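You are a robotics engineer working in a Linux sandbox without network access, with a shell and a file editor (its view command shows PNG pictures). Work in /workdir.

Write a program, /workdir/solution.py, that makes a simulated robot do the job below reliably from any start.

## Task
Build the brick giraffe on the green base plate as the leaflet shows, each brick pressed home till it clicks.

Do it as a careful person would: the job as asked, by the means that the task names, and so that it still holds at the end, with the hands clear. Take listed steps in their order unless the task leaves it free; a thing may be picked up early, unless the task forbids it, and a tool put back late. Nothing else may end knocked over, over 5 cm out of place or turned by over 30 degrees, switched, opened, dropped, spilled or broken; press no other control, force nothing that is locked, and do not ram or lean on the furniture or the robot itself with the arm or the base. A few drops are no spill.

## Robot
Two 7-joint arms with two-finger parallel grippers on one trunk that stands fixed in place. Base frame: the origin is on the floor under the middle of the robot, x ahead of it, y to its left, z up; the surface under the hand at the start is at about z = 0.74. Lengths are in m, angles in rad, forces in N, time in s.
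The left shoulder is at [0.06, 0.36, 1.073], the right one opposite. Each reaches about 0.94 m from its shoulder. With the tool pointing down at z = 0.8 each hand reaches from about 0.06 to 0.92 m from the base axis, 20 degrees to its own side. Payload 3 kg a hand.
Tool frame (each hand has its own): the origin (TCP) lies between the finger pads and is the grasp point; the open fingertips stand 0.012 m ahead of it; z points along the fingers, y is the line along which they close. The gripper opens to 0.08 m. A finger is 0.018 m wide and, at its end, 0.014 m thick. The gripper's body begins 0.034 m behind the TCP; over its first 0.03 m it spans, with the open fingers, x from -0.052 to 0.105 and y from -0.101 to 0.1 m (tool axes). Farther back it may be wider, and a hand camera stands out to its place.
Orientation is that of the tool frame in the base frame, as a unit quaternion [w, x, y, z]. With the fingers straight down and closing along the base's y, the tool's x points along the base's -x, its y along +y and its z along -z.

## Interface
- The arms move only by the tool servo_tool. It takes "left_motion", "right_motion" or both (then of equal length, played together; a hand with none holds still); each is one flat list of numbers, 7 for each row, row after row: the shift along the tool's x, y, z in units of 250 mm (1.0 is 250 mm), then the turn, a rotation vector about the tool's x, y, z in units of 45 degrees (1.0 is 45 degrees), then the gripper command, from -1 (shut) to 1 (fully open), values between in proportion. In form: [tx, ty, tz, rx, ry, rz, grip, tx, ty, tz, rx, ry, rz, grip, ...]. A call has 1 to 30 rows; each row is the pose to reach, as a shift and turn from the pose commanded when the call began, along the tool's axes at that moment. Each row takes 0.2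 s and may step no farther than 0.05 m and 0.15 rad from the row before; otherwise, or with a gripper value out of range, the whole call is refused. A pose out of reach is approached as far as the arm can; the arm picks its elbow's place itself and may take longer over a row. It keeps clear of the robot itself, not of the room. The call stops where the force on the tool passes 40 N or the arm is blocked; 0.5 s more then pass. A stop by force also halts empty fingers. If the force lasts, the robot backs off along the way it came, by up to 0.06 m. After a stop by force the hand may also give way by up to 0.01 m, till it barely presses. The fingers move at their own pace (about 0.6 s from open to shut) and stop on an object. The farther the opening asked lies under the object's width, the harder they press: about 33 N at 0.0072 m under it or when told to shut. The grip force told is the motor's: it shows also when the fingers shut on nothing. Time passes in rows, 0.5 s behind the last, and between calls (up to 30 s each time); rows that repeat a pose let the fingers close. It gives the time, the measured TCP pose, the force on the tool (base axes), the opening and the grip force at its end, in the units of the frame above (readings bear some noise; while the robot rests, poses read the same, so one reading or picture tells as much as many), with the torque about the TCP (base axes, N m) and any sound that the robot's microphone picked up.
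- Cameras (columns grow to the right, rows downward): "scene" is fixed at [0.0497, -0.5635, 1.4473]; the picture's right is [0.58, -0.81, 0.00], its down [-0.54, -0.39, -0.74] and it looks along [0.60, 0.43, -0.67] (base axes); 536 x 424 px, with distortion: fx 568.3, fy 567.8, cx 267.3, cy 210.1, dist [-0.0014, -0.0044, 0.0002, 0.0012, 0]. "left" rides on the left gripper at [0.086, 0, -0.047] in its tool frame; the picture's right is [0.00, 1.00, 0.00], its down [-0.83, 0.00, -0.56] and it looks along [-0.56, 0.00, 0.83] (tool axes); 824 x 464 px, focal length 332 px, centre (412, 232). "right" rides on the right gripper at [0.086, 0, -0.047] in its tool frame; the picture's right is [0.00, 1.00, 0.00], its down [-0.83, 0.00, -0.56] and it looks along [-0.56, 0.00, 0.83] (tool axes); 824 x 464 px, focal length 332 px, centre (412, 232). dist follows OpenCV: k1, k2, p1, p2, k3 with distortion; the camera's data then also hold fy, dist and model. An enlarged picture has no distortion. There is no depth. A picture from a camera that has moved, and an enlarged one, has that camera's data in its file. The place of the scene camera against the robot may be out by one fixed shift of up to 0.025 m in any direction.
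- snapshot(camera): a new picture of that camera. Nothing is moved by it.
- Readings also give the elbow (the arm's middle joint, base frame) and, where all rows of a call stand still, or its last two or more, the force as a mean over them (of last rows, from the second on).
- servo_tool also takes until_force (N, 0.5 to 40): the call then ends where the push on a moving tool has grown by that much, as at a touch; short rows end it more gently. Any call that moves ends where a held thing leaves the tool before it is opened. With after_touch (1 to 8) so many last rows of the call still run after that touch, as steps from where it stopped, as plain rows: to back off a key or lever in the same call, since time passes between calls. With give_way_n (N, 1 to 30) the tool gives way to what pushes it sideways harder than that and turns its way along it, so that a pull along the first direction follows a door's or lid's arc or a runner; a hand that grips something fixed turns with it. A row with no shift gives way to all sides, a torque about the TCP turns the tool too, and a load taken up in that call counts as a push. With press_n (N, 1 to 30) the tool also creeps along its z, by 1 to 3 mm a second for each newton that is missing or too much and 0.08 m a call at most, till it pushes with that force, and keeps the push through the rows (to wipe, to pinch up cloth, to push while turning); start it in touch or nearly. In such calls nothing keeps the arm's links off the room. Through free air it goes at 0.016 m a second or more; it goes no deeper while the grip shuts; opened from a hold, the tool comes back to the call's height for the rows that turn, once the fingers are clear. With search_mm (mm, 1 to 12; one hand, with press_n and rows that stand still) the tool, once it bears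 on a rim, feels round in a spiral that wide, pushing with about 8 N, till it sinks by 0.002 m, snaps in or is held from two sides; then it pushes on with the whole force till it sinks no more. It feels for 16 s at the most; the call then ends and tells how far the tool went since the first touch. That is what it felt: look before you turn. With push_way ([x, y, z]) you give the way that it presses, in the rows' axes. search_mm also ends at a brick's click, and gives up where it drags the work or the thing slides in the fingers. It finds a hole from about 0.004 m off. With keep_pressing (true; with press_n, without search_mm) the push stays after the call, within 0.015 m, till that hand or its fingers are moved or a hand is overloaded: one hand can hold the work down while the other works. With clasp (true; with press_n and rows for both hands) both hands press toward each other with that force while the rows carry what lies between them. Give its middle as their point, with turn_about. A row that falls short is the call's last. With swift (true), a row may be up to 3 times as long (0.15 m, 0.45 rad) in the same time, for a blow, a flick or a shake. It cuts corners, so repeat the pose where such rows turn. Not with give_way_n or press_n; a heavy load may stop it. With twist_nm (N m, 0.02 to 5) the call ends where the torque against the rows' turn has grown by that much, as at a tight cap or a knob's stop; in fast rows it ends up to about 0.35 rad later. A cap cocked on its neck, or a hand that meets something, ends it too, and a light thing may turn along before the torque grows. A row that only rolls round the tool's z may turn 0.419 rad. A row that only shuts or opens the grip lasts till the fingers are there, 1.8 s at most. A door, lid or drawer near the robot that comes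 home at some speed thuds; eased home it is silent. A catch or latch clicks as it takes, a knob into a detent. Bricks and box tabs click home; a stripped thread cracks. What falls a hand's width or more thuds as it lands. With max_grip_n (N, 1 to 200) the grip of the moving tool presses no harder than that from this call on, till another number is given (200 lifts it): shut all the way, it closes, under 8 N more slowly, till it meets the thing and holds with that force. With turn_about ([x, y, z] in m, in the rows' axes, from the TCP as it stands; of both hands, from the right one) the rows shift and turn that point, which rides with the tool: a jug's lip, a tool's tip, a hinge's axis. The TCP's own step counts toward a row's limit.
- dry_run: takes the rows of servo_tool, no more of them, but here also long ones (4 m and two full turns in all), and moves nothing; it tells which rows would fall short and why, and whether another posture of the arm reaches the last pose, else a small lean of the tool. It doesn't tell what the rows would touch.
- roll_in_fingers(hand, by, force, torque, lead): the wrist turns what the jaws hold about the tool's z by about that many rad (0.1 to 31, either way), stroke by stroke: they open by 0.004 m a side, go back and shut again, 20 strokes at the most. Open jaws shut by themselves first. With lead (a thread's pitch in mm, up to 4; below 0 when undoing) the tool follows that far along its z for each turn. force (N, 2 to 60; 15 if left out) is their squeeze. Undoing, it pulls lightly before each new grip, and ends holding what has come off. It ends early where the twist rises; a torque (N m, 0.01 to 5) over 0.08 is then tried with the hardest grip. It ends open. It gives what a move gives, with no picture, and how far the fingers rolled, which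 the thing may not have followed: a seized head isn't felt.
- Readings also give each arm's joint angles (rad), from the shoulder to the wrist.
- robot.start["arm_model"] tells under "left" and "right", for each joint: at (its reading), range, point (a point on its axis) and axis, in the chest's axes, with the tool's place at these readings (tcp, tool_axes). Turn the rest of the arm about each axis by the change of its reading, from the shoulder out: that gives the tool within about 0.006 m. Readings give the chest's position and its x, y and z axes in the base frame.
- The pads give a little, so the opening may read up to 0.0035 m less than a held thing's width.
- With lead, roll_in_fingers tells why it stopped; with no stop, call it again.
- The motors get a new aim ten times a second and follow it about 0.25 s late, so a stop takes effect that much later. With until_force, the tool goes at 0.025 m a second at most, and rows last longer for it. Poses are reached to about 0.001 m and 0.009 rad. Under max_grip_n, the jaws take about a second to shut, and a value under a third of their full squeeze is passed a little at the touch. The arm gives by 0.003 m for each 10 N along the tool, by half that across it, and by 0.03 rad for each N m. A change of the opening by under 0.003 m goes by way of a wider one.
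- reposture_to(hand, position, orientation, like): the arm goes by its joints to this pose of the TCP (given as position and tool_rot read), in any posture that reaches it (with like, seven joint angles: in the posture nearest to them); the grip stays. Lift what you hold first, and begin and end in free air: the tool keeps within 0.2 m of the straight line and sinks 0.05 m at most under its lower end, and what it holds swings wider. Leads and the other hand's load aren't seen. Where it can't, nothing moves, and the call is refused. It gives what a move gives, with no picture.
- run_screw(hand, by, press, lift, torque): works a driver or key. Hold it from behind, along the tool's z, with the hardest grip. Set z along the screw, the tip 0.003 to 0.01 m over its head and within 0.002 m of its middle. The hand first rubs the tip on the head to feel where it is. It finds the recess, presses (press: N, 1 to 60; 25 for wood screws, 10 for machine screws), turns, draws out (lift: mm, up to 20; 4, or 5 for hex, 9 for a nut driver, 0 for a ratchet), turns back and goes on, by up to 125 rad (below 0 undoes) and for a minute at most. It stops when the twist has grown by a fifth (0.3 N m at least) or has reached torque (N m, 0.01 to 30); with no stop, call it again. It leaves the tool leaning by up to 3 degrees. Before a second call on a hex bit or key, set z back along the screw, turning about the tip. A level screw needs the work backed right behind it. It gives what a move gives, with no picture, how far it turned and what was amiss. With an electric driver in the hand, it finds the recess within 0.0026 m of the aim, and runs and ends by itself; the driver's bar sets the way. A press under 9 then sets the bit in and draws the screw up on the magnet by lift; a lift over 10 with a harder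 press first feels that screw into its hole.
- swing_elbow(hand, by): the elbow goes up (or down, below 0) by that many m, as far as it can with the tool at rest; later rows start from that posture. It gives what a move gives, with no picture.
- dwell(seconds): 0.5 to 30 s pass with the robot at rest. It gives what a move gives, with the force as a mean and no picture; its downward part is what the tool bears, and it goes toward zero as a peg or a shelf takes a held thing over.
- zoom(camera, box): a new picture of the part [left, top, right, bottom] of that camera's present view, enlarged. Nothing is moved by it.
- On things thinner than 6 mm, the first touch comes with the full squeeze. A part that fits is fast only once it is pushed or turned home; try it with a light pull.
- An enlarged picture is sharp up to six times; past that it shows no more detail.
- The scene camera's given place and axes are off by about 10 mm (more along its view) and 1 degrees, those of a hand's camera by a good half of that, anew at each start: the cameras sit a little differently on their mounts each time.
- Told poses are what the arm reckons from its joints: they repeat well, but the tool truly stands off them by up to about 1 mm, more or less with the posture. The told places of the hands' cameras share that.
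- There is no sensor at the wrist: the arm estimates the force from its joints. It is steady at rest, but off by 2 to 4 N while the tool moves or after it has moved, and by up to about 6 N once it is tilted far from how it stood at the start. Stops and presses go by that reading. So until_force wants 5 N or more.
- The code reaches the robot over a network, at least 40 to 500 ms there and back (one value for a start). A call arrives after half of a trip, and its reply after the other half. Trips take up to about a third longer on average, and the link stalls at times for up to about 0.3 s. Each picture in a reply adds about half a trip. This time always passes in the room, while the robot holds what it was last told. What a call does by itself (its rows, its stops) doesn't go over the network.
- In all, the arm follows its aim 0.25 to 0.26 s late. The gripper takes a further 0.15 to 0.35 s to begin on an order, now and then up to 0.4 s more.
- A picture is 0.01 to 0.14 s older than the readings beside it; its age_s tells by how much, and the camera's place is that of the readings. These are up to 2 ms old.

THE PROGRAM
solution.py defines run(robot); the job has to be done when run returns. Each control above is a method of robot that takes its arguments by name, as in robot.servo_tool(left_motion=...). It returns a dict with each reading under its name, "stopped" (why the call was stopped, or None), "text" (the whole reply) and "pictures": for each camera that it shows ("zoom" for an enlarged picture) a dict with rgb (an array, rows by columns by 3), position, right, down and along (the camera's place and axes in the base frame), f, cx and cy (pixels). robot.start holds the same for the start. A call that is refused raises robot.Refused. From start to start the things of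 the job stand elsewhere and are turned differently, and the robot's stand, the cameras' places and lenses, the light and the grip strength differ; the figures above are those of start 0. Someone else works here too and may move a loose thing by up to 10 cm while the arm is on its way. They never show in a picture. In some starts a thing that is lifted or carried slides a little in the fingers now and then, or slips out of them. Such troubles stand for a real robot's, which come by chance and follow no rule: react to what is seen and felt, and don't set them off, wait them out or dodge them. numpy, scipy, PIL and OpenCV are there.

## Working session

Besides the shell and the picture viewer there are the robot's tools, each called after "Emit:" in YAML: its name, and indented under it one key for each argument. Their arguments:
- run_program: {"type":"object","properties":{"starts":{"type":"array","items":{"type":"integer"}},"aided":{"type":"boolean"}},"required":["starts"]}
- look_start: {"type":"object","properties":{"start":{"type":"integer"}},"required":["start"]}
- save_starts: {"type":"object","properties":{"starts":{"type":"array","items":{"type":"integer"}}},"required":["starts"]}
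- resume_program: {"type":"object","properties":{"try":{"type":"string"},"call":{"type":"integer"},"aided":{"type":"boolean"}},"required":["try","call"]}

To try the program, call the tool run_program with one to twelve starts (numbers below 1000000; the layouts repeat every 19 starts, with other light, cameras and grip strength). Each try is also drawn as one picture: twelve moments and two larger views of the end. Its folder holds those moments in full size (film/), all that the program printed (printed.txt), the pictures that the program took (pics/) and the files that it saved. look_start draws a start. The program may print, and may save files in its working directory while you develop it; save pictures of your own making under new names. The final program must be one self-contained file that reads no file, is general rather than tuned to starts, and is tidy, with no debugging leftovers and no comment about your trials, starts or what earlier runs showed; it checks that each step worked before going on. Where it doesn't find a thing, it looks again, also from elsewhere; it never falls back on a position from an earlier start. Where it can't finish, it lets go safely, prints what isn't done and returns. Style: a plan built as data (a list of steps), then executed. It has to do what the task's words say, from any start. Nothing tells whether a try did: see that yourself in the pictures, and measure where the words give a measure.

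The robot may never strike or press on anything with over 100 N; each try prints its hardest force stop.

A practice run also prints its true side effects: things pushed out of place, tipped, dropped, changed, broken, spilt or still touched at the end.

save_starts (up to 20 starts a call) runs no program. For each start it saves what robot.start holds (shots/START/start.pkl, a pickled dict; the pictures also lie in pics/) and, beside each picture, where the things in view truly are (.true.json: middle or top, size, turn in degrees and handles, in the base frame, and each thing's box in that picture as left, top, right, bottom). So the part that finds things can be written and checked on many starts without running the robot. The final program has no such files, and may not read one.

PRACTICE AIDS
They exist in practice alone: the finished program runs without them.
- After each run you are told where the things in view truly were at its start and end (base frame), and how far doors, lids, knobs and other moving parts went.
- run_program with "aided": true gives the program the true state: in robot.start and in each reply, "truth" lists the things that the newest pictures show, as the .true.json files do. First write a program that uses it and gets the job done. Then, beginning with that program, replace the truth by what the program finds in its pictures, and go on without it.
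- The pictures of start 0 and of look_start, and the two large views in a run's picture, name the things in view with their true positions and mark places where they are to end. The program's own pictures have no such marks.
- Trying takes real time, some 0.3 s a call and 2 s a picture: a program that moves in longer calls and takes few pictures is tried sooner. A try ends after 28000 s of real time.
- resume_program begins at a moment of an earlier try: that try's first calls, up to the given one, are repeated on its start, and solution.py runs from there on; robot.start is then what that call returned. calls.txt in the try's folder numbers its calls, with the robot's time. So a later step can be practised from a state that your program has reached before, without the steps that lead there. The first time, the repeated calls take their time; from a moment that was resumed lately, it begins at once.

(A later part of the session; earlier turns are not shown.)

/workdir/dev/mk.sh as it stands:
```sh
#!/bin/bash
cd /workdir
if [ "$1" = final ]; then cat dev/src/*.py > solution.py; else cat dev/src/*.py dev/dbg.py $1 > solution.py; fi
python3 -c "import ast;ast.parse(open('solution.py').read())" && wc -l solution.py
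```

```bash
cd /workdir; cat dev/src/c_find.py dev/src/d_hand.py
```

```text
# ------------------------------------------------------------------------------ finding things

TABLE = 0.74
WORKSPACE = np.array([[0.15, -0.8], [1.05, 0.8]])


class Brick:
    """A loose brick; its kind is None where a patch of its colour fits no brick. It is checked once
    it has been looked at closely, and laid_at tells during which step a hand last laid it down."""

    def __init__(self, colour, kind, pose, merit=0.0):
        self.colour, self.kind, self.pose, self.merit = colour, kind, pose, merit
        self.checked, self.laid_at = False, None

    @property
    def stands(self):
        return self.pose[2, 2] > 0.88

    @property
    def centre(self):
        return apply(self.pose, centre_of(self.kind or "2x2"))

    @property
    def corners(self):
        return apply(self.pose, shape_of(self.kind).corners)

    @contextlib.contextmanager
    def supposed_at(self, pose):
        true, self.pose = self.pose, pose
        yield
        self.pose = true


def symmetry(kind):
    """The least turn about its studs' axis that brings the brick into itself."""
    columns, rows, form = KINDS[kind]
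    return 2 * np.pi if form == "slope" else np.pi / 2 if columns == rows else np.pi


def all_turns(kind, rest):
    """The turns about the vertical that it takes to try a brick that rests so."""
    if abs(rest[2, 2]) < 0.99:
        return np.arange(0, 2 * np.pi, 0.0022 / np.linalg.norm(np.r_[half_size(kind), 0.008]))
    return [0.0] if kind == "horn" else np.arange(0, symmetry(kind), 0.0022 / np.linalg.norm(half_size(kind)))


def fills(picture, mask, pixels, kind, pose):
    """Whether the whole brick lies in the picture, has the mask's colour and is not dwarfed by the patch."""
    corners = apply(pose, shape_of(kind).corners)
    inside = picture.silhouette(corners) & picture.free
    return (picture.holds(picture.project(corners), 0).all() and inside.any() and mask[inside].mean() > 0.4
            and (kind != "horn" or inside.sum() > 0.4 * len(pixels)))


def patch_fits(picture, pixels, kind, rests, floors, blockers):
    """The best fit of a brick to a patch for each way to rest on each floor."""
    shape = shape_of(kind)
    for floor, rest in product(floors, rests):
        patch = picture.on_level(pixels, floor + apply(rest, centre_of(kind))[2])
        extent = max(cv2.minAreaRect(patch[:, :2].astype(np.float32))[1])
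        length = np.ptp(apply(rest, shape.corners)[:, :2], axis=0).max()
        if length < 1.3 * extent:
            guesses = [upright(*patch.mean(0)[:2], floor, a) @ rest for a in all_turns(kind, rest)]
            radius = np.clip((extent - length) / 2, 0.008 * min(len(floors), 2), 0.04)
            yield kind, locate(picture, shape, guesses, radius, STANDING, blockers)


def identify(picture, mask, colour, pixels, floors, blockers, closely):
    """The brick that best explains a patch, or None; a close look also allows for fallen ones."""
    def weighed(kind, fit):
        """The fit, with its support raised or lowered by how well the colour agrees."""
        bonus = picture.agreement(mask, shape_of(kind), fit.pose) - 0.65 if closely else 0
        return fit._replace(support=fit.support + bonus)

    def plausible(fits):
        return sorted((f for f in fits if fills(picture, mask, pixels, f[0], f[1].pose)),
                      key=lambda f: -merit_of(weighed(*f)))

    def in_doubt(fits):
        return closely and not (fits and fits[0][1].support > CONVINCING)

    def in_full_view(fits):
        return [(kind, refine(picture, shape_of(kind), fit.pose, STANDING, blockers)) for kind, fit in fits]

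    kinds, patch = {step.kind for step in PLAN if step.colour == colour}, picture.only(grown(mask, 2))
    fits = plausible(f for kind in kinds for f in patch_fits(picture, pixels, kind, [np.eye(4)], floors, blockers))
    if in_doubt(fits):
        fits = plausible(fits + in_full_view(
            f for kind in kinds for f in patch_fits(patch, pixels, kind, fallen_poses(kind), floors, blockers)))
    if in_doubt(fits):
        fits = plausible(fits + in_full_view((kind, with_lean(patch, kind, fit, blockers)) for kind, fit in fits[:4]))
    return next((Brick(colour, kind, fit.pose, merit_of(fit)) for kind, fit in fits if weighed(kind, fit).support > 0.45), None)


def look_alikes(kind, pose):
    """The kinds and poses for which a brick of that kind and pose is easily mistaken."""
    if kind == "horn":
        return [(kind, pose @ shift(z=LAYER + STUD_HEIGHT) @ turn(y=np.pi))]
    family = [other for other in KINDS if KINDS[other][:2] == KINDS[kind][:2] and pose[2, 2] > 0.88]
    step = np.pi / 2 if "2x2" in kind else np.pi
    return [(other, T) for other in family for T in turned(pose, np.arange(0, symmetry(other) - 0.1, step))]


def find_bricks(picture, masks, floors_at, model, focus):
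    """All bricks, and other patches of their colours, that the picture shows from steeply above.
    floors_at gives the heights on which a brick at a pixel may rest, model the shape of each brick
    that is built in, and focus the point to look at closely, if any."""
    hidden = np.any([picture.silhouette(shape.corners) for shape in model] + [np.zeros_like(picture.free)], 0)
    hidden = grown(hidden, 1 + round(0.003 * picture.scale(model[-1].corners[0]))) if model else hidden
    blockers, found = [shape.solids[:1] for shape in model], []
    for colour in {step.colour for step in PLAN}:
        waiting = blobs(tidy(masks[colour] & ~hidden))
        while waiting:
            pixels = waiting.pop()
            floors = floors_at(picture, pixels.mean(0))
            middle = picture.on_level(pixels.mean(0), floors[0] + LAYER / 2)
            offset = middle - picture.eye
            area = len(pixels) / picture.scale(middle) ** 2
            least = 0.00007 if colour == "black" else 0.0004
            if (not least < area < 0.009 or np.linalg.norm(offset[:2]) > -1.1 * offset[2]
                    or (middle[:2] < WORKSPACE[0]).any() or (middle[:2] > WORKSPACE[1]).any()):
                continue
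            closely = focus is not None and (np.linalg.norm(pixels - picture.project(focus), axis=1).min()
                                             < 0.035 * picture.scale(focus))
            brick = identify(picture, masks[colour], colour, pixels, floors, blockers, closely)
            if brick is None:
                if picture.holds(pixels, 2).all():
                    spot = picture.on_level(pixels.mean(0), floors[-1] + LAYER / 2)
                    found.append(Brick(colour, None, shift(*spot[:2], floors[-1])))
                continue
            found.append(brick)
            rest = np.zeros_like(hidden)
            rest[pixels[:, 1], pixels[:, 0]] = True
            rest &= ~grown(picture.silhouette(brick.corners), 2)
            if rest.sum() < 0.9 * len(pixels):
                waiting += blobs(tidy(rest))
    return found


def find_plate(picture, masks, floor, model):
    """The fit of the plate, with what is built on it, to the picture's green, or None."""
    fits = []
    for pixels in blobs(grown(tidy(masks["green"]), 2))[:3]:
        patch = picture.on_level(pixels, floor + PLATE_THICKNESS)[:, :2]
        middle, sides, angle = cv2.minAreaRect(patch.astype(np.float32))
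        if 0.13 < max(sides) < 0.22 and 0.07 < min(sides) < 0.14:
            guess = upright(*middle, floor, np.radians(angle + 90 * (sides[0] < sides[1])))
            angles = [a + half for a in np.radians(np.arange(-4.5, 5, 1.5)) for half in (0, np.pi)]
            fit = locate(picture, model, turned(guess, angles), 0.012, LYING)
            fits.append(on_right_studs(picture, model, fit, LYING))
    fits = [fit for fit in fits if fit.support > 0.4]
    return max(fits, key=merit_of) if fits else None


def find_tray(pictures, masks, plate):
    """The pose of the middle of the tray's floor and its half sides, or None."""
    floor, border = plate[2, 3], []
    for picture, mask in zip(pictures, masks):
        patches = [(picture.on_level(p[::5], floor), p) for p in blobs(tidy(mask["grey"]))[:6]]
        near = [(np.linalg.norm(points - plate[:3, 3], axis=1) < 0.14).sum() for points, _ in patches]
        if not near or max(near) < 100:
            continue
        pixels = patches[np.argmax(near)][1]
        inside = np.zeros_like(mask["grey"])
        inside[pixels[:, 1], pixels[:, 0]] = True
        edge = inside & grown(~inside, 1) & grown(tidy(mask["wood"]) & ~grown(mask["yellow"], 4), 4)
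        points = picture.on_level(np.argwhere(edge)[:, ::-1], floor)
        border.append(points[np.linalg.norm(points - picture.eye, axis=1) < 0.65, :2])
    if sum(map(len, border)) < 300:
        return None
    border = np.vstack(border)

    def best_sides(yaw):
        local = border @ turn(z=yaw)[:2, :2]
        sides, votes = [], 0
        for values, middle in zip(local.T, plate[:2, 3] @ turn(z=yaw)[:2, :2]):
            for sign in (-1, 1):
                counts, bins = np.histogram(sign * (values - middle), np.arange(0.04, 0.8, 0.002))
                counts = np.convolve(counts, [1, 2, 1], "same")
                sides.append(middle + sign * (bins[counts.argmax()] + 0.001))
                votes += counts.max()
        return votes, yaw, np.reshape(sides, (2, 2))

    _, yaw, sides = max((best_sides(a) for a in np.radians(np.arange(-40, 40, 0.25))), key=lambda found: found[0])
    return turn(z=yaw) @ shift(*sides.mean(1), floor), np.diff(sides)[:, 0] / 2


def find_leaflet(pictures, masks, tray, half):
    """The pose of the middle of the leaflet's foot behind the tray and its half width, or None."""
    xs, ys = half[0] + np.arange(0.012, 0.2, 0.002), np.arange(-half[1] - 0.2, half[1] + 0.2, 0.004)
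    grid = apply(tray, box_corners(xs, ys, (0,))).reshape(len(xs), len(ys), 3)
    foot = []
    for picture, mask in zip(pictures, masks):
        pixels = picture.project(grid).astype(np.float32)
        paper = cv2.remap(tidy(mask["grey"]).astype(np.uint8), pixels, None, cv2.INTER_NEAREST) > 0
        foot += [grid[paper[:, k].argmax(), k, :2] for k in range(len(ys)) if paper[1:, k].any() and not paper[0, k]]
    if len(foot) < 40:
        return None
    foot, lines = np.array(foot), []
    for yaw in heading(tray) + np.radians(np.arange(-30, 30, 0.5)):
        depth, along = (foot @ turn(z=yaw)[:2, :2]).T
        counts, bins = np.histogram(depth, np.arange(depth.min(), depth.max() + 0.012, 0.004))
        middle = bins[np.convolve(counts, [1, 1, 1], "same").argmax()] + 0.002
        on_line = abs(depth - middle) < 0.006
        lines.append((on_line.sum(), yaw, np.median(depth[on_line]), np.percentile(along[on_line], [1, 99])))
    _, yaw, depth, ends = max(lines, key=lambda line: line[0])
    if ends[1] - ends[0] < 0.25:
        return None
    return turn(z=yaw) @ shift(depth, ends.mean(), tray[2, 3]), (ends[1] - ends[0]) / 2 + 0.01


# ----------------------------------------------------------------------------------- the hands

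DOWN = frame(np.diag([-1.0, 1.0, -1.0]))
WIDE_OPEN = 0.08
WRIST_BACK, WRIST_ASIDE = 0.207, 0.088
LONGEST_STRETCH, NEAREST_WRIST, REACH_RESERVE = 0.71, 0.217, 0.004
WRIST_MIDDLE, WRIST_RANGE = 1.05, 2.55
# How far the arm gives, in m for each N that it presses down: upward, and away from the shoulder.
GIVE_UPWARD, GIVE_OUTWARD = 0.0003, 0.00007


class Trouble(Exception):
    """A step went wrong in a way that a fresh look and another try may mend."""


class Hand:
    """One arm with its gripper and camera; poses are those of the tool in the base frame."""

    def __init__(self, robot, side, readings):
        self.robot, self.side, self.readings = robot, side, readings
        self.sign = 1 if side == "left" else -1
        self.shoulder = np.array(robot.start["arm_model"][side]["point"][0]) + readings["chest position"]
        told = robot.start["pictures"][side]
        axes = Rotation.from_matrix(np.column_stack([told["right"], told["down"], told["along"]]))
        self.mount = inverse(self.tool) @ frame(axes.as_matrix(), told["position"])
        self.size = np.array(told["rgb"].shape[1::-1])
        self.lens = {name: told[name] for name in ("f", "cx", "cy")}
        self.asked_opening = WIDE_OPEN
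        self.tint = np.ones(3)

    def call(self, control, **arguments):
        """Calls one of the robot's controls, keeps its readings and counts the joints heard to close."""
        try:
            reply = control(**arguments)
        except self.robot.Refused as refusal:
            raise Trouble(f"a call was refused: {refusal}") from None
        heard = str(reply.get("heard") or "")
        self.readings.update(reply, clicks=self.readings["clicks"] + heard.count("click") - heard.count("pop"))
        return reply

    def read(self, name):
        return self.readings[f"{self.side}_{name}"]

    @property
    def tool(self):
        w, x, y, z = self.read("tool_rot")
        return frame(Rotation.from_quat([x, y, z, w]).as_matrix(), self.read("position"))

    @property
    def opening(self):
        return self.read("opening")

    def play(self, poses, **options):
        """Plays the poses as rows of one call."""
        back, rows = inverse(self.tool), []
        for T in poses:
            step = back @ T
            rows += [*step[:3, 3] / 0.25, *rotvec(step) / (np.pi / 4), 2 * self.asked_opening / WIDE_OPEN - 1]
        return self.call(self.robot.servo_tool, **{f"{self.side}_motion": [float(v) for v in rows]}, **options)

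    def twist_between(self, A, B):
        """The turn about the vertical from A to B that keeps the last joint in its range."""
        return self.wrist_angle(B) - self.wrist_angle(A) + self.bearing(B) - self.bearing(A)

    def bearing(self, T):
        return np.arctan2(*(T[:2, 3] - self.shoulder[:2])[::-1])

    def wrist_angle(self, T):
        """The tool's heading against the arm's, from the middle of the wrist's range."""
        return wrap(heading(T) - self.bearing(T) + self.sign * WRIST_MIDDLE)

    def wrist(self, T):
        """Where the forearm ends when the tool is at T."""
        above = apply(T, (0, 0, -WRIST_BACK))
        back = self.shoulder - above
        back -= (back @ T[:3, 2]) * T[:3, 2]
        return above + WRIST_ASIDE * back / np.linalg.norm(back)

    def stretch(self, T):
        return np.linalg.norm(self.wrist(T) - self.shoulder)

    def out_of_reach(self, T, reserve=0.0):
        """How much too far from the shoulder the pose lies; below 0 where it is too near."""
        arm = self.wrist(T) - self.shoulder
        return (max(np.linalg.norm(arm) - LONGEST_STRETCH + reserve, 0)
                - max(NEAREST_WRIST + reserve - np.linalg.norm(arm[:2]), 0))

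    def reaches(self, T):
        outward = T[:3, 2] @ turn(z=self.bearing(T))[:3, 0]
        return abs(self.wrist_angle(T)) < WRIST_RANGE and outward < 0.7 and not self.out_of_reach(T, REACH_RESERVE)

    def within_reach(self, T):
        """The pose, shifted toward the shoulder or away from it as far as it takes to reach it."""
        for _ in range(4):
            if excess := self.out_of_reach(T):
                T = shift(*-excess * turn(z=self.bearing(T))[:3, 0]) @ T
        return T

    def viewpoint(self, point, yaw, tilt, distance):
        """The pose from which the camera looks at the point; a tilt makes it look more steeply."""
        return upright(*point, yaw) @ turn(y=tilt) @ DOWN @ shift(*-apply(self.mount, (0, 0, distance)))

    def path(self, start, goal, pace=0.04):
        """Evenly spaced poses from start (left out) to goal, on a line that bends to stay in reach."""
        twist = self.twist_between(start, goal)
        lean = rotvec(inverse(turn(z=twist) @ start) @ goal)
        way = goal[:3, 3] - start[:3, 3]
        least = 1 + int(max(np.linalg.norm(way) / pace, (abs(twist) + np.linalg.norm(lean)) / 0.14))
        for count in range(least, 2 * least + 2):
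            poses = [self.within_reach(frame((turn(z=s * twist) @ start @ turn(*s * lean))[:3, :3], start[:3, 3] + s * way))
                     for s in np.arange(1, count + 1) / count]
            if np.linalg.norm(np.diff([T[:3, 3] for T in (start, *poses)], axis=0), axis=1).max() < 0.046:
                break
        return poses

    def move(self, *goals, pace=0.04, **options):
        """Goes through the goals, with a short rest at each."""
        poses = [self.tool]
        for goal in goals:
            poses += self.path(poses[-1], goal, pace) + [goal]
        for k in range(1, len(poses), 30):
            reply = self.play(poses[k:k + 30], **options)
            if reply["stopped"]:
                break
        return reply

    def descend(self, way, goal):
        """Goes by the way to just over the goal, and from there straight down till it touches. The joints
        stand on small steps about their aim, so only a share of what the tool is off is made good."""
        off = np.zeros(2)
        for count, height in enumerate((0.009, 0.0075), 2):
            above = shift(*off, height) @ goal
            if self.move(*way, above, pace=0.011, until_force=9)["stopped"]:
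                return
            way, off = [], (self.tool - goal)[:2, 3] * (1 - 1 / count)
        self.play([shift(*off, z) @ goal for z in np.arange(0.006, -0.002, -0.0015)], until_force=6)

    def raise_elbow(self):
        """Brings the elbow back over the arm's line, from which it wanders as the wrist turns."""
        aside = (self.read("elbow") - self.shoulder) @ turn(z=self.bearing(self.tool))[:3, 1]
        if abs(aside) > 0.075:
            with contextlib.suppress(Trouble):
                self.call(self.robot.swing_elbow, hand=self.side, by=0.3)

    def press(self, force, travel=0.0):
        """Presses down with the force; the push leans toward the shoulder, so that the arm's give
        does not shove the work aside."""
        lean = GIVE_OUTWARD * force / (GIVE_UPWARD * force + travel)
        way = apply(turn(z=self.bearing(self.tool)), (-lean, 0, -1)) @ self.tool[:3, :3]
        self.play([self.tool] * 8, press_n=force, push_way=[float(v) for v in way / np.linalg.norm(way)])

    def set_fingers(self, opening):
        self.asked_opening = min(opening, WIDE_OPEN)
        self.play([self.tool])

    def let_go(self, opening):
        """Opens the fingers and then draws them up."""
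        self.asked_opening = min(opening, WIDE_OPEN)
        self.play([self.tool] + self.path(self.tool, shift(z=0.045) @ self.tool, pace=0.02))

    def look(self, points=None):
        """A new picture: of the whole view, or enlarged round the points."""
        if points is None:
            data = self.call(self.robot.snapshot, camera=self.side)["pictures"][self.side]
        else:
            local = apply(inverse(self.tool @ self.mount), points)
            pixels = local[:, :2] / np.maximum(local[:, 2:], 0.01) * self.lens["f"] + [self.lens["cx"], self.lens["cy"]]
            low, high = np.clip([pixels.min(0), pixels.max(0)], 0, self.size)
            size = np.floor(self.size * np.clip(((high - low) / self.size).max(), 0.2, 0.95))
            corner = np.round(np.clip((low + high - size) / 2, 0, self.size - size))
            box = [int(v) for v in (*corner, *(corner + size))]
            data = self.call(self.robot.zoom, camera=self.side, box=box)["pictures"]["zoom"]
        return Picture(data, self.tool, self.mount, self.opening)


def solve_mount(mount, sightings, floor):
    """The camera's mount and the plate's pose that best agree with (tool pose, plate in camera) pairs."""
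    def unpack(x):
        return mount @ shift(*x[:3]) @ turn(*x[3:6]), upright(*x[6:])

    def errors(x):
        camera, plate = unpack(x)
        misfits = [inverse(plate) @ tool @ camera @ seen for tool, seen in sightings]
        return np.concatenate([np.r_[m[:3, 3] / 0.0003, rotvec(m) / 0.002] for m in misfits]
                              + [x[:3] / 0.006, x[3:6] / 0.01, (x[8:9] - floor) / 0.0007])

    first = sightings[0][0] @ mount @ sightings[0][1]
    result = least_squares(errors, np.r_[np.zeros(6), first[:3, 3], heading(first)], loss="soft_l1", x_scale=0.01)
    return *unpack(result.x), np.sqrt(np.mean(result.fun[:-7] ** 2))
```

```bash
cd /workdir; cat dev/src/e_scene.py dev/src/f_planner.py; cat dev/dbg.py
```

```text
# ----------------------------------------------------------------- the scene and the room in it

TRAY_THICKNESS = 0.009
RIM_WIDTH, RIM_HEIGHT = 0.008, 0.004
LEAFLET_LENGTH, LEAFLET_LEAN = 0.3, np.radians(30)
FOREARM_DEPTH, FOREARM_WIDTH = 0.075, 0.12
# How far round the tray, to the robot and the right, then ahead and to the left, bricks are sought.
SURROUNDINGS = np.array([[0.16, 0.1], [0.2, 0.25]])
ROOM_TO_THE_WALL = 0.27


def grid(half, z, spacing):
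    return box_corners(*(np.linspace(-h, h, 2 + int(2 * h / spacing)) for h in half), np.atleast_1d(z))


def height_of(kind):
    return shape_of(kind).corners[:, 2].max()


@functools.cache
def cover_of(kind, level=True):
    """Points all over the top of a brick, or all over it where it is not level; a patch of
    unknown kind counts as large."""
    if kind is None:
        return grid((0.02, 0.02), 2 * PITCH, 0.006)
    heights = np.linspace(height_of(kind), 0, 1 if level else 4)
    if kind == "horn":
        return np.vstack([circle(0, 0, z, HORN_RADIUS, 16)[0] for z in heights])
    return grid(half_size(kind), heights, 0.006)


def over(pose, kind, point, margin):
    """Whether the point lies over the foot of a brick of that kind and pose."""
    return (abs(apply(inverse(pose), point)[:2]) < half_size(kind) + margin).all()


def one_and_the_same(a, b):
    """Whether two sightings lie so close that they cannot be of two bricks."""
    margin = 0.006 if a.kind and b.kind else 0.014
    return any(over(p.pose, p.kind or "2x2", q.centre, margin) and abs((q.centre - p.centre) @ p.pose[:3, 2]) < LAYER
               for p, q in ((a, b), (b, a)))


def hand_boxes(shut, opened, margin=0.0, load=None):
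    """The low and high corners of boxes, endless toward the wrist, that hold the hand with its
    fingers anywhere between two openings, and its load (corners in the tool's frame)."""
    boxes = [((-0.055, -0.105), (0.048, 0.105), -0.03), ((0.0, -0.038), (0.109, 0.038), -0.03),
             ((-0.095, -0.095), (0.095, 0.095), -0.09)]
    for front, thickness in ((0.0128, 0.0163), (-0.004, 0.021), (-0.012, 0.028), (-0.022, 0.038)):
        inner, outer = shut / 2, opened / 2 + thickness
        boxes += [((-0.0113, inner), (0.0113, outer), front), ((-0.0113, -outer), (0.0113, -inner), front)]
    if load is not None:
        boxes.append((load[:, :2].min(0), load[:, :2].max(0), load[:, 2].max()))
    return (np.array([(*low, -np.inf) for low, _, _ in boxes]) - margin,
            np.array([(*high, front) for _, high, front in boxes]) + margin)


def front_corners(boxes):
    low, high = boxes
    return np.vstack([np.column_stack([x[:, 0], y[:, 1], high[:, 2]]) for x, y in product((low, high), repeat=2)])


def clearance(boxes, local):
    """The least distance, up to 0.01 m, from the boxes to points in the tool's frame."""
    outside = np.maximum(np.maximum(boxes[0] - local[:, None], local[:, None] - boxes[1]), 0)
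    return np.sqrt((outside ** 2).sum(2).min(initial=0.01 ** 2))


class Scene:
    """What is known of the things on the table, and the tool poses at which something went wrong."""

    def __init__(self, plate):
        self.plate, self.floor, self.built, self.bricks, self.mishaps = plate, plate[2, 3], 0, [], []
        self.tray = self.tray_half = self.leaflet = self.fixtures = None

    def note_furniture(self, pictures, masks):
        """Finds the tray, and tells whether it did, and the leaflet; where that is not seen, a wide
        one right behind the tray stands for it."""
        found = find_tray(pictures, masks, self.plate)
        if found is None:
            return False
        self.tray, self.tray_half = found
        a, b = self.tray_half + RIM_WIDTH / 2
        rims = [apply(shift(x, y), grid(half, RIM_HEIGHT, 0.006)) for side in (-1, 1)
                for x, y, half in ((side * a, 0, (RIM_WIDTH / 2, b)), (0, side * b, (a, RIM_WIDTH / 2)))]
        foot, half_width = find_leaflet(pictures, masks, *found) or (self.tray @ shift(a + 0.03), b + 0.1)
        sheet = foot @ shift(z=-TRAY_THICKNESS) @ turn(y=LEAFLET_LEAN - np.pi / 2) @ shift(LEAFLET_LENGTH / 2)
        half = LEAFLET_LENGTH / 2, max(half_width, 0.21) + 0.01
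        self.leaflet = apply(sheet, grid(half, (-0.01, 0), 1))
        self.fixtures = np.vstack([apply(self.tray, np.vstack(rims)), apply(sheet, grid(half, 0.003, 0.012))])
        return True

    def note_plate(self, views):
        """Follows the plate if the pictures, with their masks, show that it has been moved."""
        model = model_after(self.built)
        fits = [find_plate(*view, self.floor, model) for view in views
                if view[0].holds(view[0].project(self.plate[:3, 3]), 0)]
        if any(fits):
            pose = max(filter(None, fits), key=merit_of).pose
            if self.built == 0 and pose[:3, 0] @ self.plate[:3, 0] < 0:
                pose = pose @ turn(z=np.pi)
            if gap(pose, self.plate) > 0.003 or abs(wrap(heading(pose) - heading(self.plate))) > 0.03:
                self.plate = pose
        self.plate = upright(*self.plate[:2, 3], self.floor, heading(self.plate))

    def note_bricks(self, picture, masks, focus=None):
        """Takes in the loose bricks of a picture; of two views of one brick the better counts."""
        for brick in find_bricks(picture, masks, self.floors, self.model(), focus):
            if unblocked(brick.centre[None], picture.eye, solid(self.leaflet)[None])[0]:
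                brick.pose = self.grounded(picture, brick.kind or "2x2", brick.pose)
                twins = [b for b in self.bricks if one_and_the_same(b, brick)]
                if all(brick.merit > b.merit for b in twins):
                    self.bricks = [b for b in self.bricks if b not in twins] + [brick]

    def model(self):
        """The shape of each brick that is built in."""
        return [placed(shape_of(step.kind), self.plate @ seat(step)) for step in PLAN[:self.built]]

    def in_view(self, hand, T, points, built=None):
        """The share of the points that the model leaves in view of the hand's camera at T."""
        model = model_after(self.built if built is None else built)
        eye = apply(inverse(self.plate) @ T, hand.mount[:3, 3])
        return unblocked(apply(inverse(self.plate), points), eye, model.solids).mean()

    def level(self, points):
        """The height of the tray's floor or of the table under the points."""
        on_tray = (abs(apply(inverse(self.tray), points)[..., :2]) < self.tray_half + RIM_WIDTH - 0.002).all(-1)
        return self.tray[2, 3] - TRAY_THICKNESS * ~on_tray

    def floors(self, picture, pixel):
        """The heights on which a brick seen at the pixel may rest: the ground, then the model's tops."""
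        uppermost = {(step.column, step.row): step for step in PLAN[:self.built]}.values()
        found = [self.level(picture.on_level(pixel, self.tray[2, 3] + LAYER / 2))]
        for pose, kind in [(self.plate, "plate")] + [(self.plate @ seat(step), step.kind) for step in uppermost]:
            top = pose[2, 3] + height_of(kind)
            if over(pose, kind, picture.on_level(pixel, top + LAYER / 2), 0.004):
                found.append(top)
        return found

    def grounded(self, picture, kind, pose):
        """A brick's pose, slid along the line of sight till it rests on the nearest floor."""
        corners, centre = apply(pose, shape_of(kind).corners), apply(pose, centre_of(kind))
        low, pixel = corners[:, 2].min(), picture.project(centre)
        ground = self.level(corners[corners[:, 2] < low + 0.001].mean(0))
        floor = min([ground] + self.floors(picture, pixel)[1:], key=lambda z: abs(z - low))
        return shift(*picture.on_level(pixel, floor + centre[2] - low) - centre) @ pose

    def astray(self, brick):
        """Whether the brick has fallen over or lies on the plate."""
        return brick.pose[2, 2] < 0.995 or over(self.plate, "plate", brick.centre, 0.005)

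    def stock(self):
        """For each colour and kind, how many more bricks are known than the plan still needs."""
        stock = Counter((brick.colour, brick.kind) for brick in self.bricks)
        stock.subtract((step.colour, step.kind) for step in PLAN[self.built:])
        return stock

    def doubtful(self):
        """The patches and spare bricks that have the colour of a missing brick, the likeliest first."""
        stock = self.stock()
        colours = {colour for colour, _ in -stock}
        found = [b for b in self.bricks if b.colour in colours and stock[b.colour, b.kind] > 0 and not b.checked
                 and (apply(inverse(self.tray), b.centre)[:2] * [[-1], [1]] < self.tray_half + SURROUNDINGS).all()]
        return sorted(found, key=lambda b: (b.merit, gap(b.pose, self.tray)))

    def parking(self, hand):
        """A place to wait over the tray's end, where neither the other arm nor a wall is."""
        y = self.tray[1, 3] + hand.sign * (self.tray_half[1] + 0.05)
        return upright(0.46, np.clip(y, -0.5, 0.5), 1.1, 0) @ DOWN

    def open_to(self, hand, pose):
        """Whether the place lies well clear of where the other hand waits."""
        return hand.sign * (pose[1, 3] - self.tray[1, 3]) > 0.24 - self.tray_half[1]

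    @contextlib.contextmanager
    def noting_mishap(self, T):
        try:
            yield
        except Trouble:
            self.mishaps.append(T)
            raise

    def went_wrong_at(self, T):
        """Whether the hand has had a mishap in this pose, or in it turned half round."""
        return any(np.linalg.norm(T[:3, 3] - M[:3, 3]) < 0.0028 and abs(T[:3, 1] @ M[:3, 1]) > 0.99
                   and T[:3, 2] @ M[:3, 2] > 0.99 for M in self.mishaps)

    def obstacles(self, without=(), built=None):
        """Points on top of everything but the given bricks, with so many steps built."""
        steps = PLAN[:self.built if built is None else built]
        return np.vstack([self.fixtures, apply(self.plate, cover_of("plate"))]
                         + [apply(self.plate @ seat(step), cover_of(step.kind)) for step in steps]
                         + [apply(b.pose, cover_of(b.kind, b.pose[2, 2] > 0.995)) for b in self.bricks if b not in without])

    def room(self, hand, T, boxes, obstacles):
        """How much room the hand at T and its forearm leave, up to 0.01 m; 0 where they touch."""
        corners, wrist = apply(T, front_corners(boxes)), hand.wrist(T)
        rightmost = apply(inverse(self.tray), np.vstack([corners, apply(T, (0, 0, -WRIST_BACK)) - [0, 0.08, 0]]))[:, 1].min()
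        if (corners[:, 2] < self.level(corners)).any() or rightmost < -self.tray_half[1] - ROOM_TO_THE_WALL:
            return 0.0
        tall = obstacles[obstacles[:, 2] > wrist[2] - FOREARM_DEPTH, :2] - wrist[:2]
        back = -turn(z=hand.bearing(T))[:2, 0]
        if (np.linalg.norm(tall - np.clip(tall @ back, 0, 0.3)[:, None] * back, axis=1) < FOREARM_WIDTH).any():
            return 0.0
        near = (obstacles[:, 2] > corners[:, 2].min() - 0.01) & (abs(obstacles[:, :2] - T[:2, 3]) < 0.25).all(1)
        return clearance(boxes, apply(inverse(T), obstacles[near]))

    def with_room(self, hand, pose):
        """The pose, or one as near above it as the open hand has room and reach."""
        boxes, obstacles = hand_boxes(0, WIDE_OPEN, 0.02), self.obstacles()
        while pose[2, 3] < 1.2 and not self.room(hand, hand.within_reach(pose), boxes, obstacles):
            pose = shift(z=0.01) @ pose
        return hand.within_reach(pose)

    def route(self, hand, goal, load=None):
        """The corners of the lowest free way from where the hand is to the goal."""
        start, obstacles = hand.tool, self.obstacles()
        boxes = hand_boxes(0, max(hand.opening, hand.asked_opening), 0.012, load)
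        for height in np.arange(min(start[2, 3], goal[2, 3]), 1.25, 0.02):
            ends = [hand.within_reach(shift(z=height - T[2, 3]) @ T) if height > T[2, 3] else T for T in (start, goal)]
            if all(self.room(hand, T, boxes, obstacles) for T in hand.path(*ends, pace=0.015)):
                return [T for T in ends if T is not start and T is not goal] + [goal]
        raise Trouble("there is no free way for the hand")


# ------------------------------------------------------------------------------- choosing grasps

GRIP_HEIGHT = 0.0185
HOVER = 0.04
ROUGH_PITCHES = (0.1, 0.3, 0.42, 0.55, 0.65, -0.4, -0.6, -0.75, -0.9, -1.0, -1.1)

# The tool's pose in a brick's frame, the brick's width between the fingers, how awkward that is,
# and the pose over the ground in which the brick is let go again.
Grip = namedtuple("Grip", "pose width cost rest")
# A grip on a brick that is first turned into itself (spin), and the opening on the way down.
Grasp = namedtuple("Grasp", "hand brick spin grip opening cost")


def usable(kind, proposals):
    """Those of the (pose, cost, rest) proposals in which the brick fits in the hand, as grips; a
    rest is raised a little where the hand would otherwise touch the ground."""
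    found = []
    for pose, cost, rest in proposals:
        local = apply(inverse(pose), cover_of(kind, False))
        width = 2 * abs(local[abs(local[:, 0]) < 0.02, 1]).max()
        drop = max(0.0005 - apply(rest @ pose, front_corners(hand_boxes(width, width + 0.012)))[:, 2].min(), 0)
        if width < WIDE_OPEN - 0.014 and local[:, 2].min() > -0.029 and drop < 0.035:
            found.append(Grip(pose, width, cost + 50 * drop, shift(z=drop) @ rest))
    return found


def grips(kind, quarter_turns, offsets, lifts, pitches=(0,)):
    """Grips on a standing brick; the offsets, of which the first is best, run along the fingers' width."""
    return usable(kind, [
        (turn(z=k * np.pi / 2) @ shift(x * (1 if k < 2 else -1), 0, GRIP_HEIGHT + lift) @ turn(y=pitch) @ DOWN,
         abs(pitch) + 40 * lift + (lift < 0) + 20 * abs(x - offsets[0]), np.eye(4))
        for pitch, lift, x, k in product(pitches, lifts, offsets, quarter_turns)])


@functools.cache
def pressing_grips(step):
    return grips(step.kind, (0, 1, 2, 3) if step.kind in ("2x2", "horn") else (0, 2), [step.grip], (0, 0.003))


@functools.cache
def carrying_grips(kind):
    """Grips that may also be off centre, lengthwise, high (beside the rim) or pitched (far away)."""
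    lifts, pitches, asides = (0, 0.004, 0.008), (0, -0.2, 0.2, -0.37, 0.37, 0.55, 0.7), (0, -0.009, 0.009)
    if "slope" in kind:
        back = -half_size(kind)[0]
        by_the_lip = [grip for lift, pitch in ((-0.004, 0), (-0.003, 0.2), (-0.002, 0.37), (-0.001, 0.55))
                      for grip in grips(kind, (1, 3), asides, (lift,), {pitch, -pitch})]
        return grips(kind, (0, 2), (back + 0.012, back + 0.005), lifts, pitches) + by_the_lip
    offsets = {"2x6": (0, -0.02, 0.02, -0.036, 0.036), "horn": (0,)}.get(kind, asides)
    return grips(kind, (0, 1) if kind == "2x3" else (0,), offsets, lifts, pitches)


def tips(kind, attitude):
    """The turns about y that make a brick so turned topple toward its foot when let go, with their cost."""
< truncated lines 280-311 >
..., half
                          in product(offsets, grip_heights(corners), np.arange(-0.9, 0.1, 0.15), (0, np.pi))]
    return usable(kind, proposals)


def rough_grips(brick):
    """Grips from any side, whichever way the brick lies, that only serve to get it into the open;
    where it lies close to the model, the fingertips take no more than its outer edge."""
    lying, proposals = resting(brick.kind, frame(brick.pose[:3, :3])), []
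    shape = placed(shape_of(brick.kind), lying)
    highest = shape.corners[:, 2].max() + 0.003
    for angle, pitch in product(np.arange(24) * np.pi / 12, ROUGH_PITCHES):
        yaw = turn(z=heading(lying) + angle)
        way, attitude = np.sign(pitch) * yaw[:3, 0], yaw @ turn(y=pitch) @ DOWN
        for back, z in product((0, 0.011, (shape.corners @ way).max() + 0.002), grip_heights(shape.corners) | {highest}):
            T = shift(*back * way[:2], z) @ attitude
            if not unblocked(apply(T, [(0, -0.06, 0.009)]), apply(T, (0, 0.06, 0.009)), shape.solids)[0]:
                cost = 4 + 0.5 * abs(pitch) + 40 * back + 0.5 * abs(np.sin(2 * angle)) + 0.6 * (z == highest)
                proposals.append((inverse(lying) @ T, cost, lying))
    return usable(brick.kind, proposals)


def awkwardness(hand, T):
    """Grows toward the ends of the arm's reach and of the wrist's range."""
    return 6 * max(hand.stretch(T) - 0.64, 0) + 0.3 * max(abs(hand.wrist_angle(T)) - 1.6, 0)


def spins_of(kind):
    return [turn(z=a) for a in np.arange(0, 6.2, np.pi / 6 if kind == "horn" else symmetry(kind))]


def grasps(scene, hands, brick, choices, obstacles, spins=(np.eye(4),)):
    """The ways to take the brick with one of the grips, the more promising first."""
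    options, top = [], brick.centre + box_corners((-0.01, 0.01), (-0.01, 0.01), (0.01,))
    for hand in hands:
        if scene.open_to(hand, brick.pose):
            options += [Grasp(hand, brick, spin, grip, None, grip.cost + awkwardness(hand, T))
                        for grip in choices for spin in spins if hand.reaches(T := brick.pose @ spin @ grip.pose)]
    for grasp in sorted(options, key=lambda option: option.cost):
        T, width = brick.pose @ grasp.spin @ grasp.grip.pose, grasp.grip.width
        for spare in (0.014, 0.007):
            room = scene.room(grasp.hand, T, hand_boxes(width, width + spare), obstacles)
            if room and not scene.went_wrong_at(T):
                tightness = 60 * max(0.003 - room, 0) + 40 * (0.014 - spare)
                hidden = 1 - scene.in_view(grasp.hand, shift(z=0.03) @ T, top)
                yield grasp._replace(opening=width + spare, cost=grasp.cost + tightness + hidden)
                break


def fits(scene, hand, pose, grip, obstacles):
    """Whether the hand can bring a brick to the pose and open there."""
    T, width = pose @ grip.pose, grip.width
    return (hand.reaches(T) and hand.reaches(shift(z=HOVER) @ T) and scene.open_to(hand, T)
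            and scene.room(hand, T, hand_boxes(width, width + 0.012), obstacles) > 0)


def building_grasps(scene, hands, brick, index):
    """The grasps with which a hand can both take the brick and press it on, as that step of the plan."""
    step, obstacles = PLAN[index], scene.obstacles([brick], index)
    goal = scene.plate @ seat(step)
    studs = apply(goal, grid(half_size(step.kind) / 2, 0.005, 1))
    for hand in hands if brick.stands else ():
        choices = [grip._replace(cost=grip.cost + awkwardness(hand, goal @ grip.pose)
                                 + 1 - scene.in_view(hand, shift(z=HOVER) @ goal @ grip.pose, studs, index))
                   for grip in pressing_grips(step) if fits(scene, hand, goal, grip, obstacles)]
        for grasp in grasps(scene, [hand], brick, choices, obstacles, spins_of(step.kind)):
            start, end = brick.pose @ grasp.spin @ grasp.grip.pose, goal @ grasp.grip.pose
            twist = abs(hand.twist_between(hand.tool, start)) + abs(hand.twist_between(start, end))
            waiting = hand.tool[2, 3] > 1.07
            yield grasp._replace(cost=grasp.cost + 0.04 * twist + 0.2 * waiting + gap(start, end))


def carrying_grasps(scene, hands, brick, built=None, without=(), roughly=False, count=4):
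    """The few best grasps that only have to lift the brick, or to tip a fallen one; the best first."""
    obstacles = scene.obstacles([brick, *without], built)
    if brick.stands and not roughly:
        found = grasps(scene, hands, brick, carrying_grips(brick.kind), obstacles, spins_of(brick.kind))
    else:
        found = grasps(scene, hands, brick, (rough_grips if roughly else tumbling_grips)(brick), obstacles)
    return sorted(islice(found, count), key=lambda grasp: grasp.cost)


def free_spots(scene, hand, brick, grip, for_long):
    """Poses on the tray where the hand can let the brick go: near the plate or, if it is to lie
    there for long, on the hand's own side and clear of the giraffe to come."""
    level = grip.rest[2, 2] > 0.995
    obstacles = scene.obstacles([brick], len(PLAN) if for_long and level else None)
    nearest, spots = cKDTree(obstacles[:, :2]).query, apply(scene.tray, grid(scene.tray_half - 0.03, 0, 0.015))
    wish = scene.plate[:3, 3] + for_long * np.array([-0.05, 0.28 * hand.sign, 0])
    spots = spots[np.argsort(np.linalg.norm(spots - wish, axis=1))]
    for need in (0.015,) if level else (0.035, 0.018):
        for spot in spots[nearest(spots[:, :2])[0] > need + 0.007]:
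            for angle in (0, 0.7, -0.7, 1.4, -1.4, 2.1, -2.1):
                yaw = hand.bearing(shift(*spot)) - hand.sign * WRIST_MIDDLE + angle - heading(grip.rest @ grip.pose)
                pose = upright(*spot, yaw) @ grip.rest
                if (nearest(apply(pose, cover_of(brick.kind, level))[:, :2])[0].min() > need
                        and not scene.went_wrong_at(pose @ grip.pose) and fits(scene, hand, pose, grip, obstacles)):
                    yield pose


def handy(scene, hands, brick):
    """Whether the brick can be built in from where it lies, however late that may be."""
    steps = [k for k, step in enumerate(PLAN) if (step.colour, step.kind) == (brick.colour, brick.kind)]
    return any(building_grasps(scene, hands, brick, steps[-1]))


def endangered(scene, hands, brick, next_brick):
    """Whether building the next brick in would make it harder to get at this one."""
    now = carrying_grasps(scene, hands, brick)
    later = carrying_grasps(scene, hands, brick, scene.built + 1, [next_brick])
    return bool(now) and (not later or later[0].cost > now[0].cost + 0.15)


def surely(test, brick, spot):
    """Whether the test holds for the brick at the spot, even if it comes to lie a little off it."""
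    for x, y, angle in ((0, 0, 0), (0.003, 0, 0.04), (-0.003, 0, -0.04), (0, 0.003, -0.04), (0, -0.003, 0.04)):
        with brick.supposed_at(shift(x, y) @ turned(spot, [angle])[0]):
            if not test():
                return False
    return True


def righting(scene, hands, brick, spots):
    """A grasp and a free spot with which a fallen brick is tipped toward its foot, or None; spots
    remembers, for each way of letting go, the spot that was found."""
    for grasp in carrying_grasps(scene, hands, brick, count=24):
        way = grasp.hand, *np.round((grasp.grip.rest @ grasp.grip.pose)[2], 2)
        if way not in spots or spots[way] is not None:
            spots[way] = next(free_spots(scene, grasp.hand, brick, grasp.grip, True), None)
            if spots[way] is not None:
                return grasp, spots[way]
    return None


def better_place(scene, hands, brick, needed):
    """A grasp and a free spot for the brick, from which it can be built in if it is needed now; or None."""
    spots, on_plate = {}, over(scene.plate, "plate", brick.centre, 0.02)
    if not brick.stands and (found := righting(scene, hands, brick, spots)):
        return found
    roughly = not (brick.stands and carrying_grasps(scene, hands, brick))
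    for_long = roughly or not needed

    def serves():
        if not roughly:
            return for_long or any(building_grasps(scene, hands, brick, scene.built))
        return carrying_grasps(scene, hands, brick) if brick.stands or on_plate else righting(scene, hands, brick, spots)

    options = [grasp for hand in hands for grasp in carrying_grasps(scene, [hand], brick, roughly=roughly)[:2]]
    for grasp in sorted(options, key=lambda option: option.cost):
        for spot in islice(free_spots(scene, grasp.hand, brick, grasp.grip, for_long), 40 if roughly else 300):
            if gap(spot, brick.pose) >= brick.stands * (0.08 if for_long else 0.02) and surely(serves, brick, spot):
                return grasp, spot
    return None


def in_the_way(scene, hands, wanted):
    """The other bricks, by how likely they keep the hands from a wanted one or from setting it down."""
    places = [scene.plate] if any(carrying_grasps(scene, hands, b) for b in wanted) else [b.pose for b in wanted]
    others = [b for b in scene.bricks if b.kind and b not in wanted and b.laid_at != scene.built]
    return sorted(others, key=lambda b: min(gap(b.pose, place) for place in places))[:5]


def next_action(scene, hands):
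    """The grasp to make next and the spot to let that brick go at; with no spot it is built in."""
    step = PLAN[scene.built]
    known = [b for b in scene.bricks if b.kind]
    wanted = sorted((b for b in known if (b.colour, b.kind) == (step.colour, step.kind)), key=lambda b: gap(b.pose, scene.plate))
    if not wanted:
        raise Trouble(f"no {step.colour} {step.kind} is to be seen")
    strays = [b for b in known if scene.astray(b)]
    awkward = [b for b in known if b.stands and not handy(scene, hands, b)]
    direct = min((grasp for brick in wanted for grasp in building_grasps(scene, hands, brick, scene.built)),
                 key=lambda grasp: grasp.cost - 0.5 * (grasp.brick in awkward) - 5 * (grasp.brick in strays), default=None)
    if direct:
        to_move = [b for b in awkward if b.laid_at != scene.built and endangered(scene, hands, b, direct.brick)]
    else:
        to_move = wanted + in_the_way(scene, hands, wanted)
    for brick in strays + to_move:
        if not (direct and brick is direct.brick):
            if found := better_place(scene, hands, brick, not direct and brick in wanted):
                return found
    if direct:
        return direct, None
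    scene.mishaps = []
    raise Trouble(f"no {step.colour} {step.kind} can be taken")


import pickle,time,traceback,builtins
LOG=[];TR=open('trace.txt','w');CUR={}
np.set_printoptions(suppress=True,precision=2,linewidth=190)
def show(T): return f'{np.round(T[:3,3]*1e3,1)} r{np.round(np.degrees(rotvec(T)),1)}'
def showt(T): return f'{np.round(T[:3,3]*1e3,1)} h{np.degrees(heading(T)):.1f} tilt{np.degrees(np.arccos(min(1,abs(T[2,2])))):.1f}'
def tr(*a):
    t=CUR['b'].hands[0].readings.get('time',0) if 'b' in CUR else 0
    TR.write(f'{t:7.1f} '+' '.join(map(str,a))+'\n');TR.flush()
def print(*a,**k): tr('PRINT',*a);builtins.print(*a,**k)
_init=Builder.__init__
def __init__(self,robot): _init(self,robot);CUR['b']=self
Builder.__init__=__init__
def state(sc): return None if sc is None else dict(vars(sc),fixtures=None,bricks=[dict(vars(x)) for x in sc.bricks])
_look=Hand.look
def look(self,points=None):
    pic=_look(self,points);b=CUR['b']
    LOG.append(dict(hand=self.side,time=self.readings['time'],pic=dict(rgb=cv2.imencode('.png',pic.rgb.astype('u1'))[1],f=pic.focal,cx=pic.centre[0],cy=pic.centre[1]),tool=pic.tool,mount=self.mount,opening=self.opening,tint=self.tint,elbow=self.read('elbow'),joints=self.read('joint angles'),scene=state(b.scene),load=b.load and (b.load.brick.kind,b.load.hold),where=[f.name for f in traceback.extract_stack()[-7:-1]]))
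    tr('    look',len(LOG)-1,self.side,f'f={pic.focal:.0f}')
    return pic
Hand.look=look
_play=Hand.play
def play(self,poses,**o):
    r=_play(self,poses,**o)
    tr('    play',self.side[0],len(poses),{k:v for k,v in o.items() if k!='push_way'} or '',showt(self.tool),'err',np.round((self.tool-poses[-1])[:3,3]*1e3,1),'F',np.round(self.read('contact_force'),1),'op',self.opening,'g',self.read('grip_force'),'STOP '+str(r['stopped'])[:70] if r['stopped'] else '','HEARD '+str(r.get('heard')) if r.get('heard') else '')
    return r
Hand.play=play
_sm=solve_mount
def solve_mount(m,s,f):
    r=_sm(m,s,f);tr('mount',len(s),show(r[0]),'plate',show(r[1]),round(r[2],2));return r
_loc=locate
def locate(picture,shape,guesses,*a,**k):
    f=_loc(picture,shape,guesses,*a,**k)
    w=traceback.extract_stack()[-2].name
    if w in('pinpoint','sight','measure','stayed_or_lifted') and not (w=='pinpoint' and len(guesses)==1): tr('    locate',w,f'sup {f.support:.2f} seen {f.seen:.2f}',show(inverse(guesses[0])@f.pose))
    return f
def wrap_method(name,before=None,after=None):
    old=getattr(Builder,name)
    def new(self,*a,**k):
        tr(name,before(self,*a,**k) if before else '')
        r=old(self,*a,**k)
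        if after: tr('  ->',name,after(self,r,*a,**k))
        return r
    setattr(Builder,name,new)
wrap_method('carry_out',lambda b,i:f'======== {i} {PLAN[i].colour} {PLAN[i].kind}')
wrap_method('pick',lambda b,g:f'{g.hand.side} {g.brick.colour} {g.brick.kind} {showt(g.brick.pose)} up {g.brick.pose[2,2]:.2f} grip {showt(g.grip.pose)} open {g.opening:.3f} cost {g.cost:.2f}')
wrap_method('lay_down',lambda b,p:showt(p))
wrap_method('survey',None,lambda b,r:f'plate {showt(b.scene.plate)} stock {dict((k,v) for k,v in b.scene.stock().items() if v)}')
wrap_method('sight',None,lambda b,r,s:f'plate {showt(b.scene.plate)} grip {showt(inverse(b.load.hold))}')
wrap_method('lower',None,lambda b,r,s,n:f'rel {show(inverse(b.scene.plate@seat(s))@b.load.pose)}')
wrap_method('set_on',None,lambda b,r,s,n:f'{r} rel {show(inverse(b.scene.plate@seat(s))@b.load.pose)}')
wrap_method('recover')
wrap_method('caught',None,lambda b,r,s:f'{r}')
wrap_method('press_home',None,lambda b,r,s:f'loose {b.loose_joints()}')
def brs(x): return f'{x.colour} {x.kind} {np.round(x.centre*1e3)} up {x.pose[2,2]:.2f} m{x.merit:.3f}'
wrap_method('inspect',lambda b,x:brs(x),lambda b,r,x:[brs(y) for y in b.scene.bricks if np.linalg.norm(y.centre-x.centre)<.05])
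_prep=Builder.prepare
def prepare(self):
    _prep(self);sc=self.scene;CUR['first']=dict(vars(sc),bricks=[dict(vars(x)) for x in sc.bricks])
Builder.prepare=prepare
def dump(b):
    sc=b.scene
    st=None if sc is None else dict(vars(sc),bricks=[vars(x) for x in sc.bricks])
    pickle.dump(dict(log=LOG,scene=CUR.get('first'),last=st,mounts={h.side:h.mount for h in b.hands}),open('log.pkl','wb'))
_run=run
def run(robot):
    t0=time.time()
    try: _run(robot)
    except Exception: print(traceback.format_exc()[-900:])
    finally:
        dump(CUR['b']);builtins.print('real',round(time.time()-t0),'sim',CUR['b'].hands[0].readings['time'])
_call=Hand.call
def call(self,control,**a):
    if self.readings['time']>2200: raise RuntimeError('time guard')
    return _call(self,control,**a)
Hand.call=call
```

```bash
cd /workdir; dev/mk.sh; sed -n 50,90p dev/src/f_planner.py; ls runs | tail -5
```

```text
1958 solution.py
        return grips(kind, (0, 2), (back + 0.012, back + 0.005), lifts, pitches) + by_the_lip
    offsets = {"2x6": (0, -0.02, 0.02, -0.036, 0.036), "horn": (0,)}.get(kind, asides)
    return grips(kind, (0, 1) if kind == "2x3" else (0,), offsets, lifts, pitches)


def tips(kind, attitude):
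    """The turns about y that make a brick so turned topple toward its foot when let go, with their cost."""
    angles = np.arange(0, np.pi, 0.035)
    corners = apply(attitude, shape_of(kind).corners - centre_of(kind))
    heights = (np.outer(np.sin(angles), corners[:, 0]) - np.outer(np.cos(angles), corners[:, 2])).max(1)
    sunk = np.maximum.accumulate(heights) - heights
    for depth, cost in ((0.0014, 0), (0.0005, 0.4)):
        past = (sunk > depth).argmax()
        rest = angles[past + (np.diff(heights[past:], append=1) > 0).argmax()]
        gain = (turn(y=rest) @ attitude)[2, 2] - attitude[2, 2]
        if past and gain > (-0.1 if kind == "2x6" else 0.3):
            yield angles[past], cost + 1.5 * (gain < 0.3)


def grip_heights(corners):
    return {0.0175, *(max(0.0175, corners[:, 2].max() - depth) for depth in (0, 0.008))}


def tumbling_grips(brick):
    """Grips across a level axis of a fallen brick, about which the wrist then tips it over."""
    kind, proposals = brick.kind, []
    for axis in np.vstack([np.eye(3), -np.eye(3)]):
        across = brick.pose[:3, :3] @ axis
        if abs(across[2]) > 0.4 or (axis[2] and kind != "2x6"):
            continue
        ahead = np.cross(across, [0, 0, 1]) / np.linalg.norm(across[:2])
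        attitude = frame(np.array([ahead, across, np.cross(ahead, across)]) @ brick.pose[:3, :3])
        lying = resting(kind, attitude)
        corners = apply(lying, shape_of(kind).corners)
        offsets = (0,) if "slope" in kind and axis[0] else (0, min(corners[:, 0].min() + 0.012, -0.005))
        for angle, cost in tips(kind, attitude):
            rest = resting(kind, turn(y=angle) @ attitude)
            proposals += [(inverse(lying) @ shift(x, 0, z) @ turn(y=pitch) @ turn(z=half) @ DOWN,
                           cost - 0.4 * pitch - 10 * x, rest) for x, z, pitch, half
                          in product(offsets, grip_heights(corners), np.arange(-0.9, 0.1, 0.15), (0, np.pi))]
    return usable(kind, proposals)
021_start63
021_start66
021_start67
021_start70
021_start75
```

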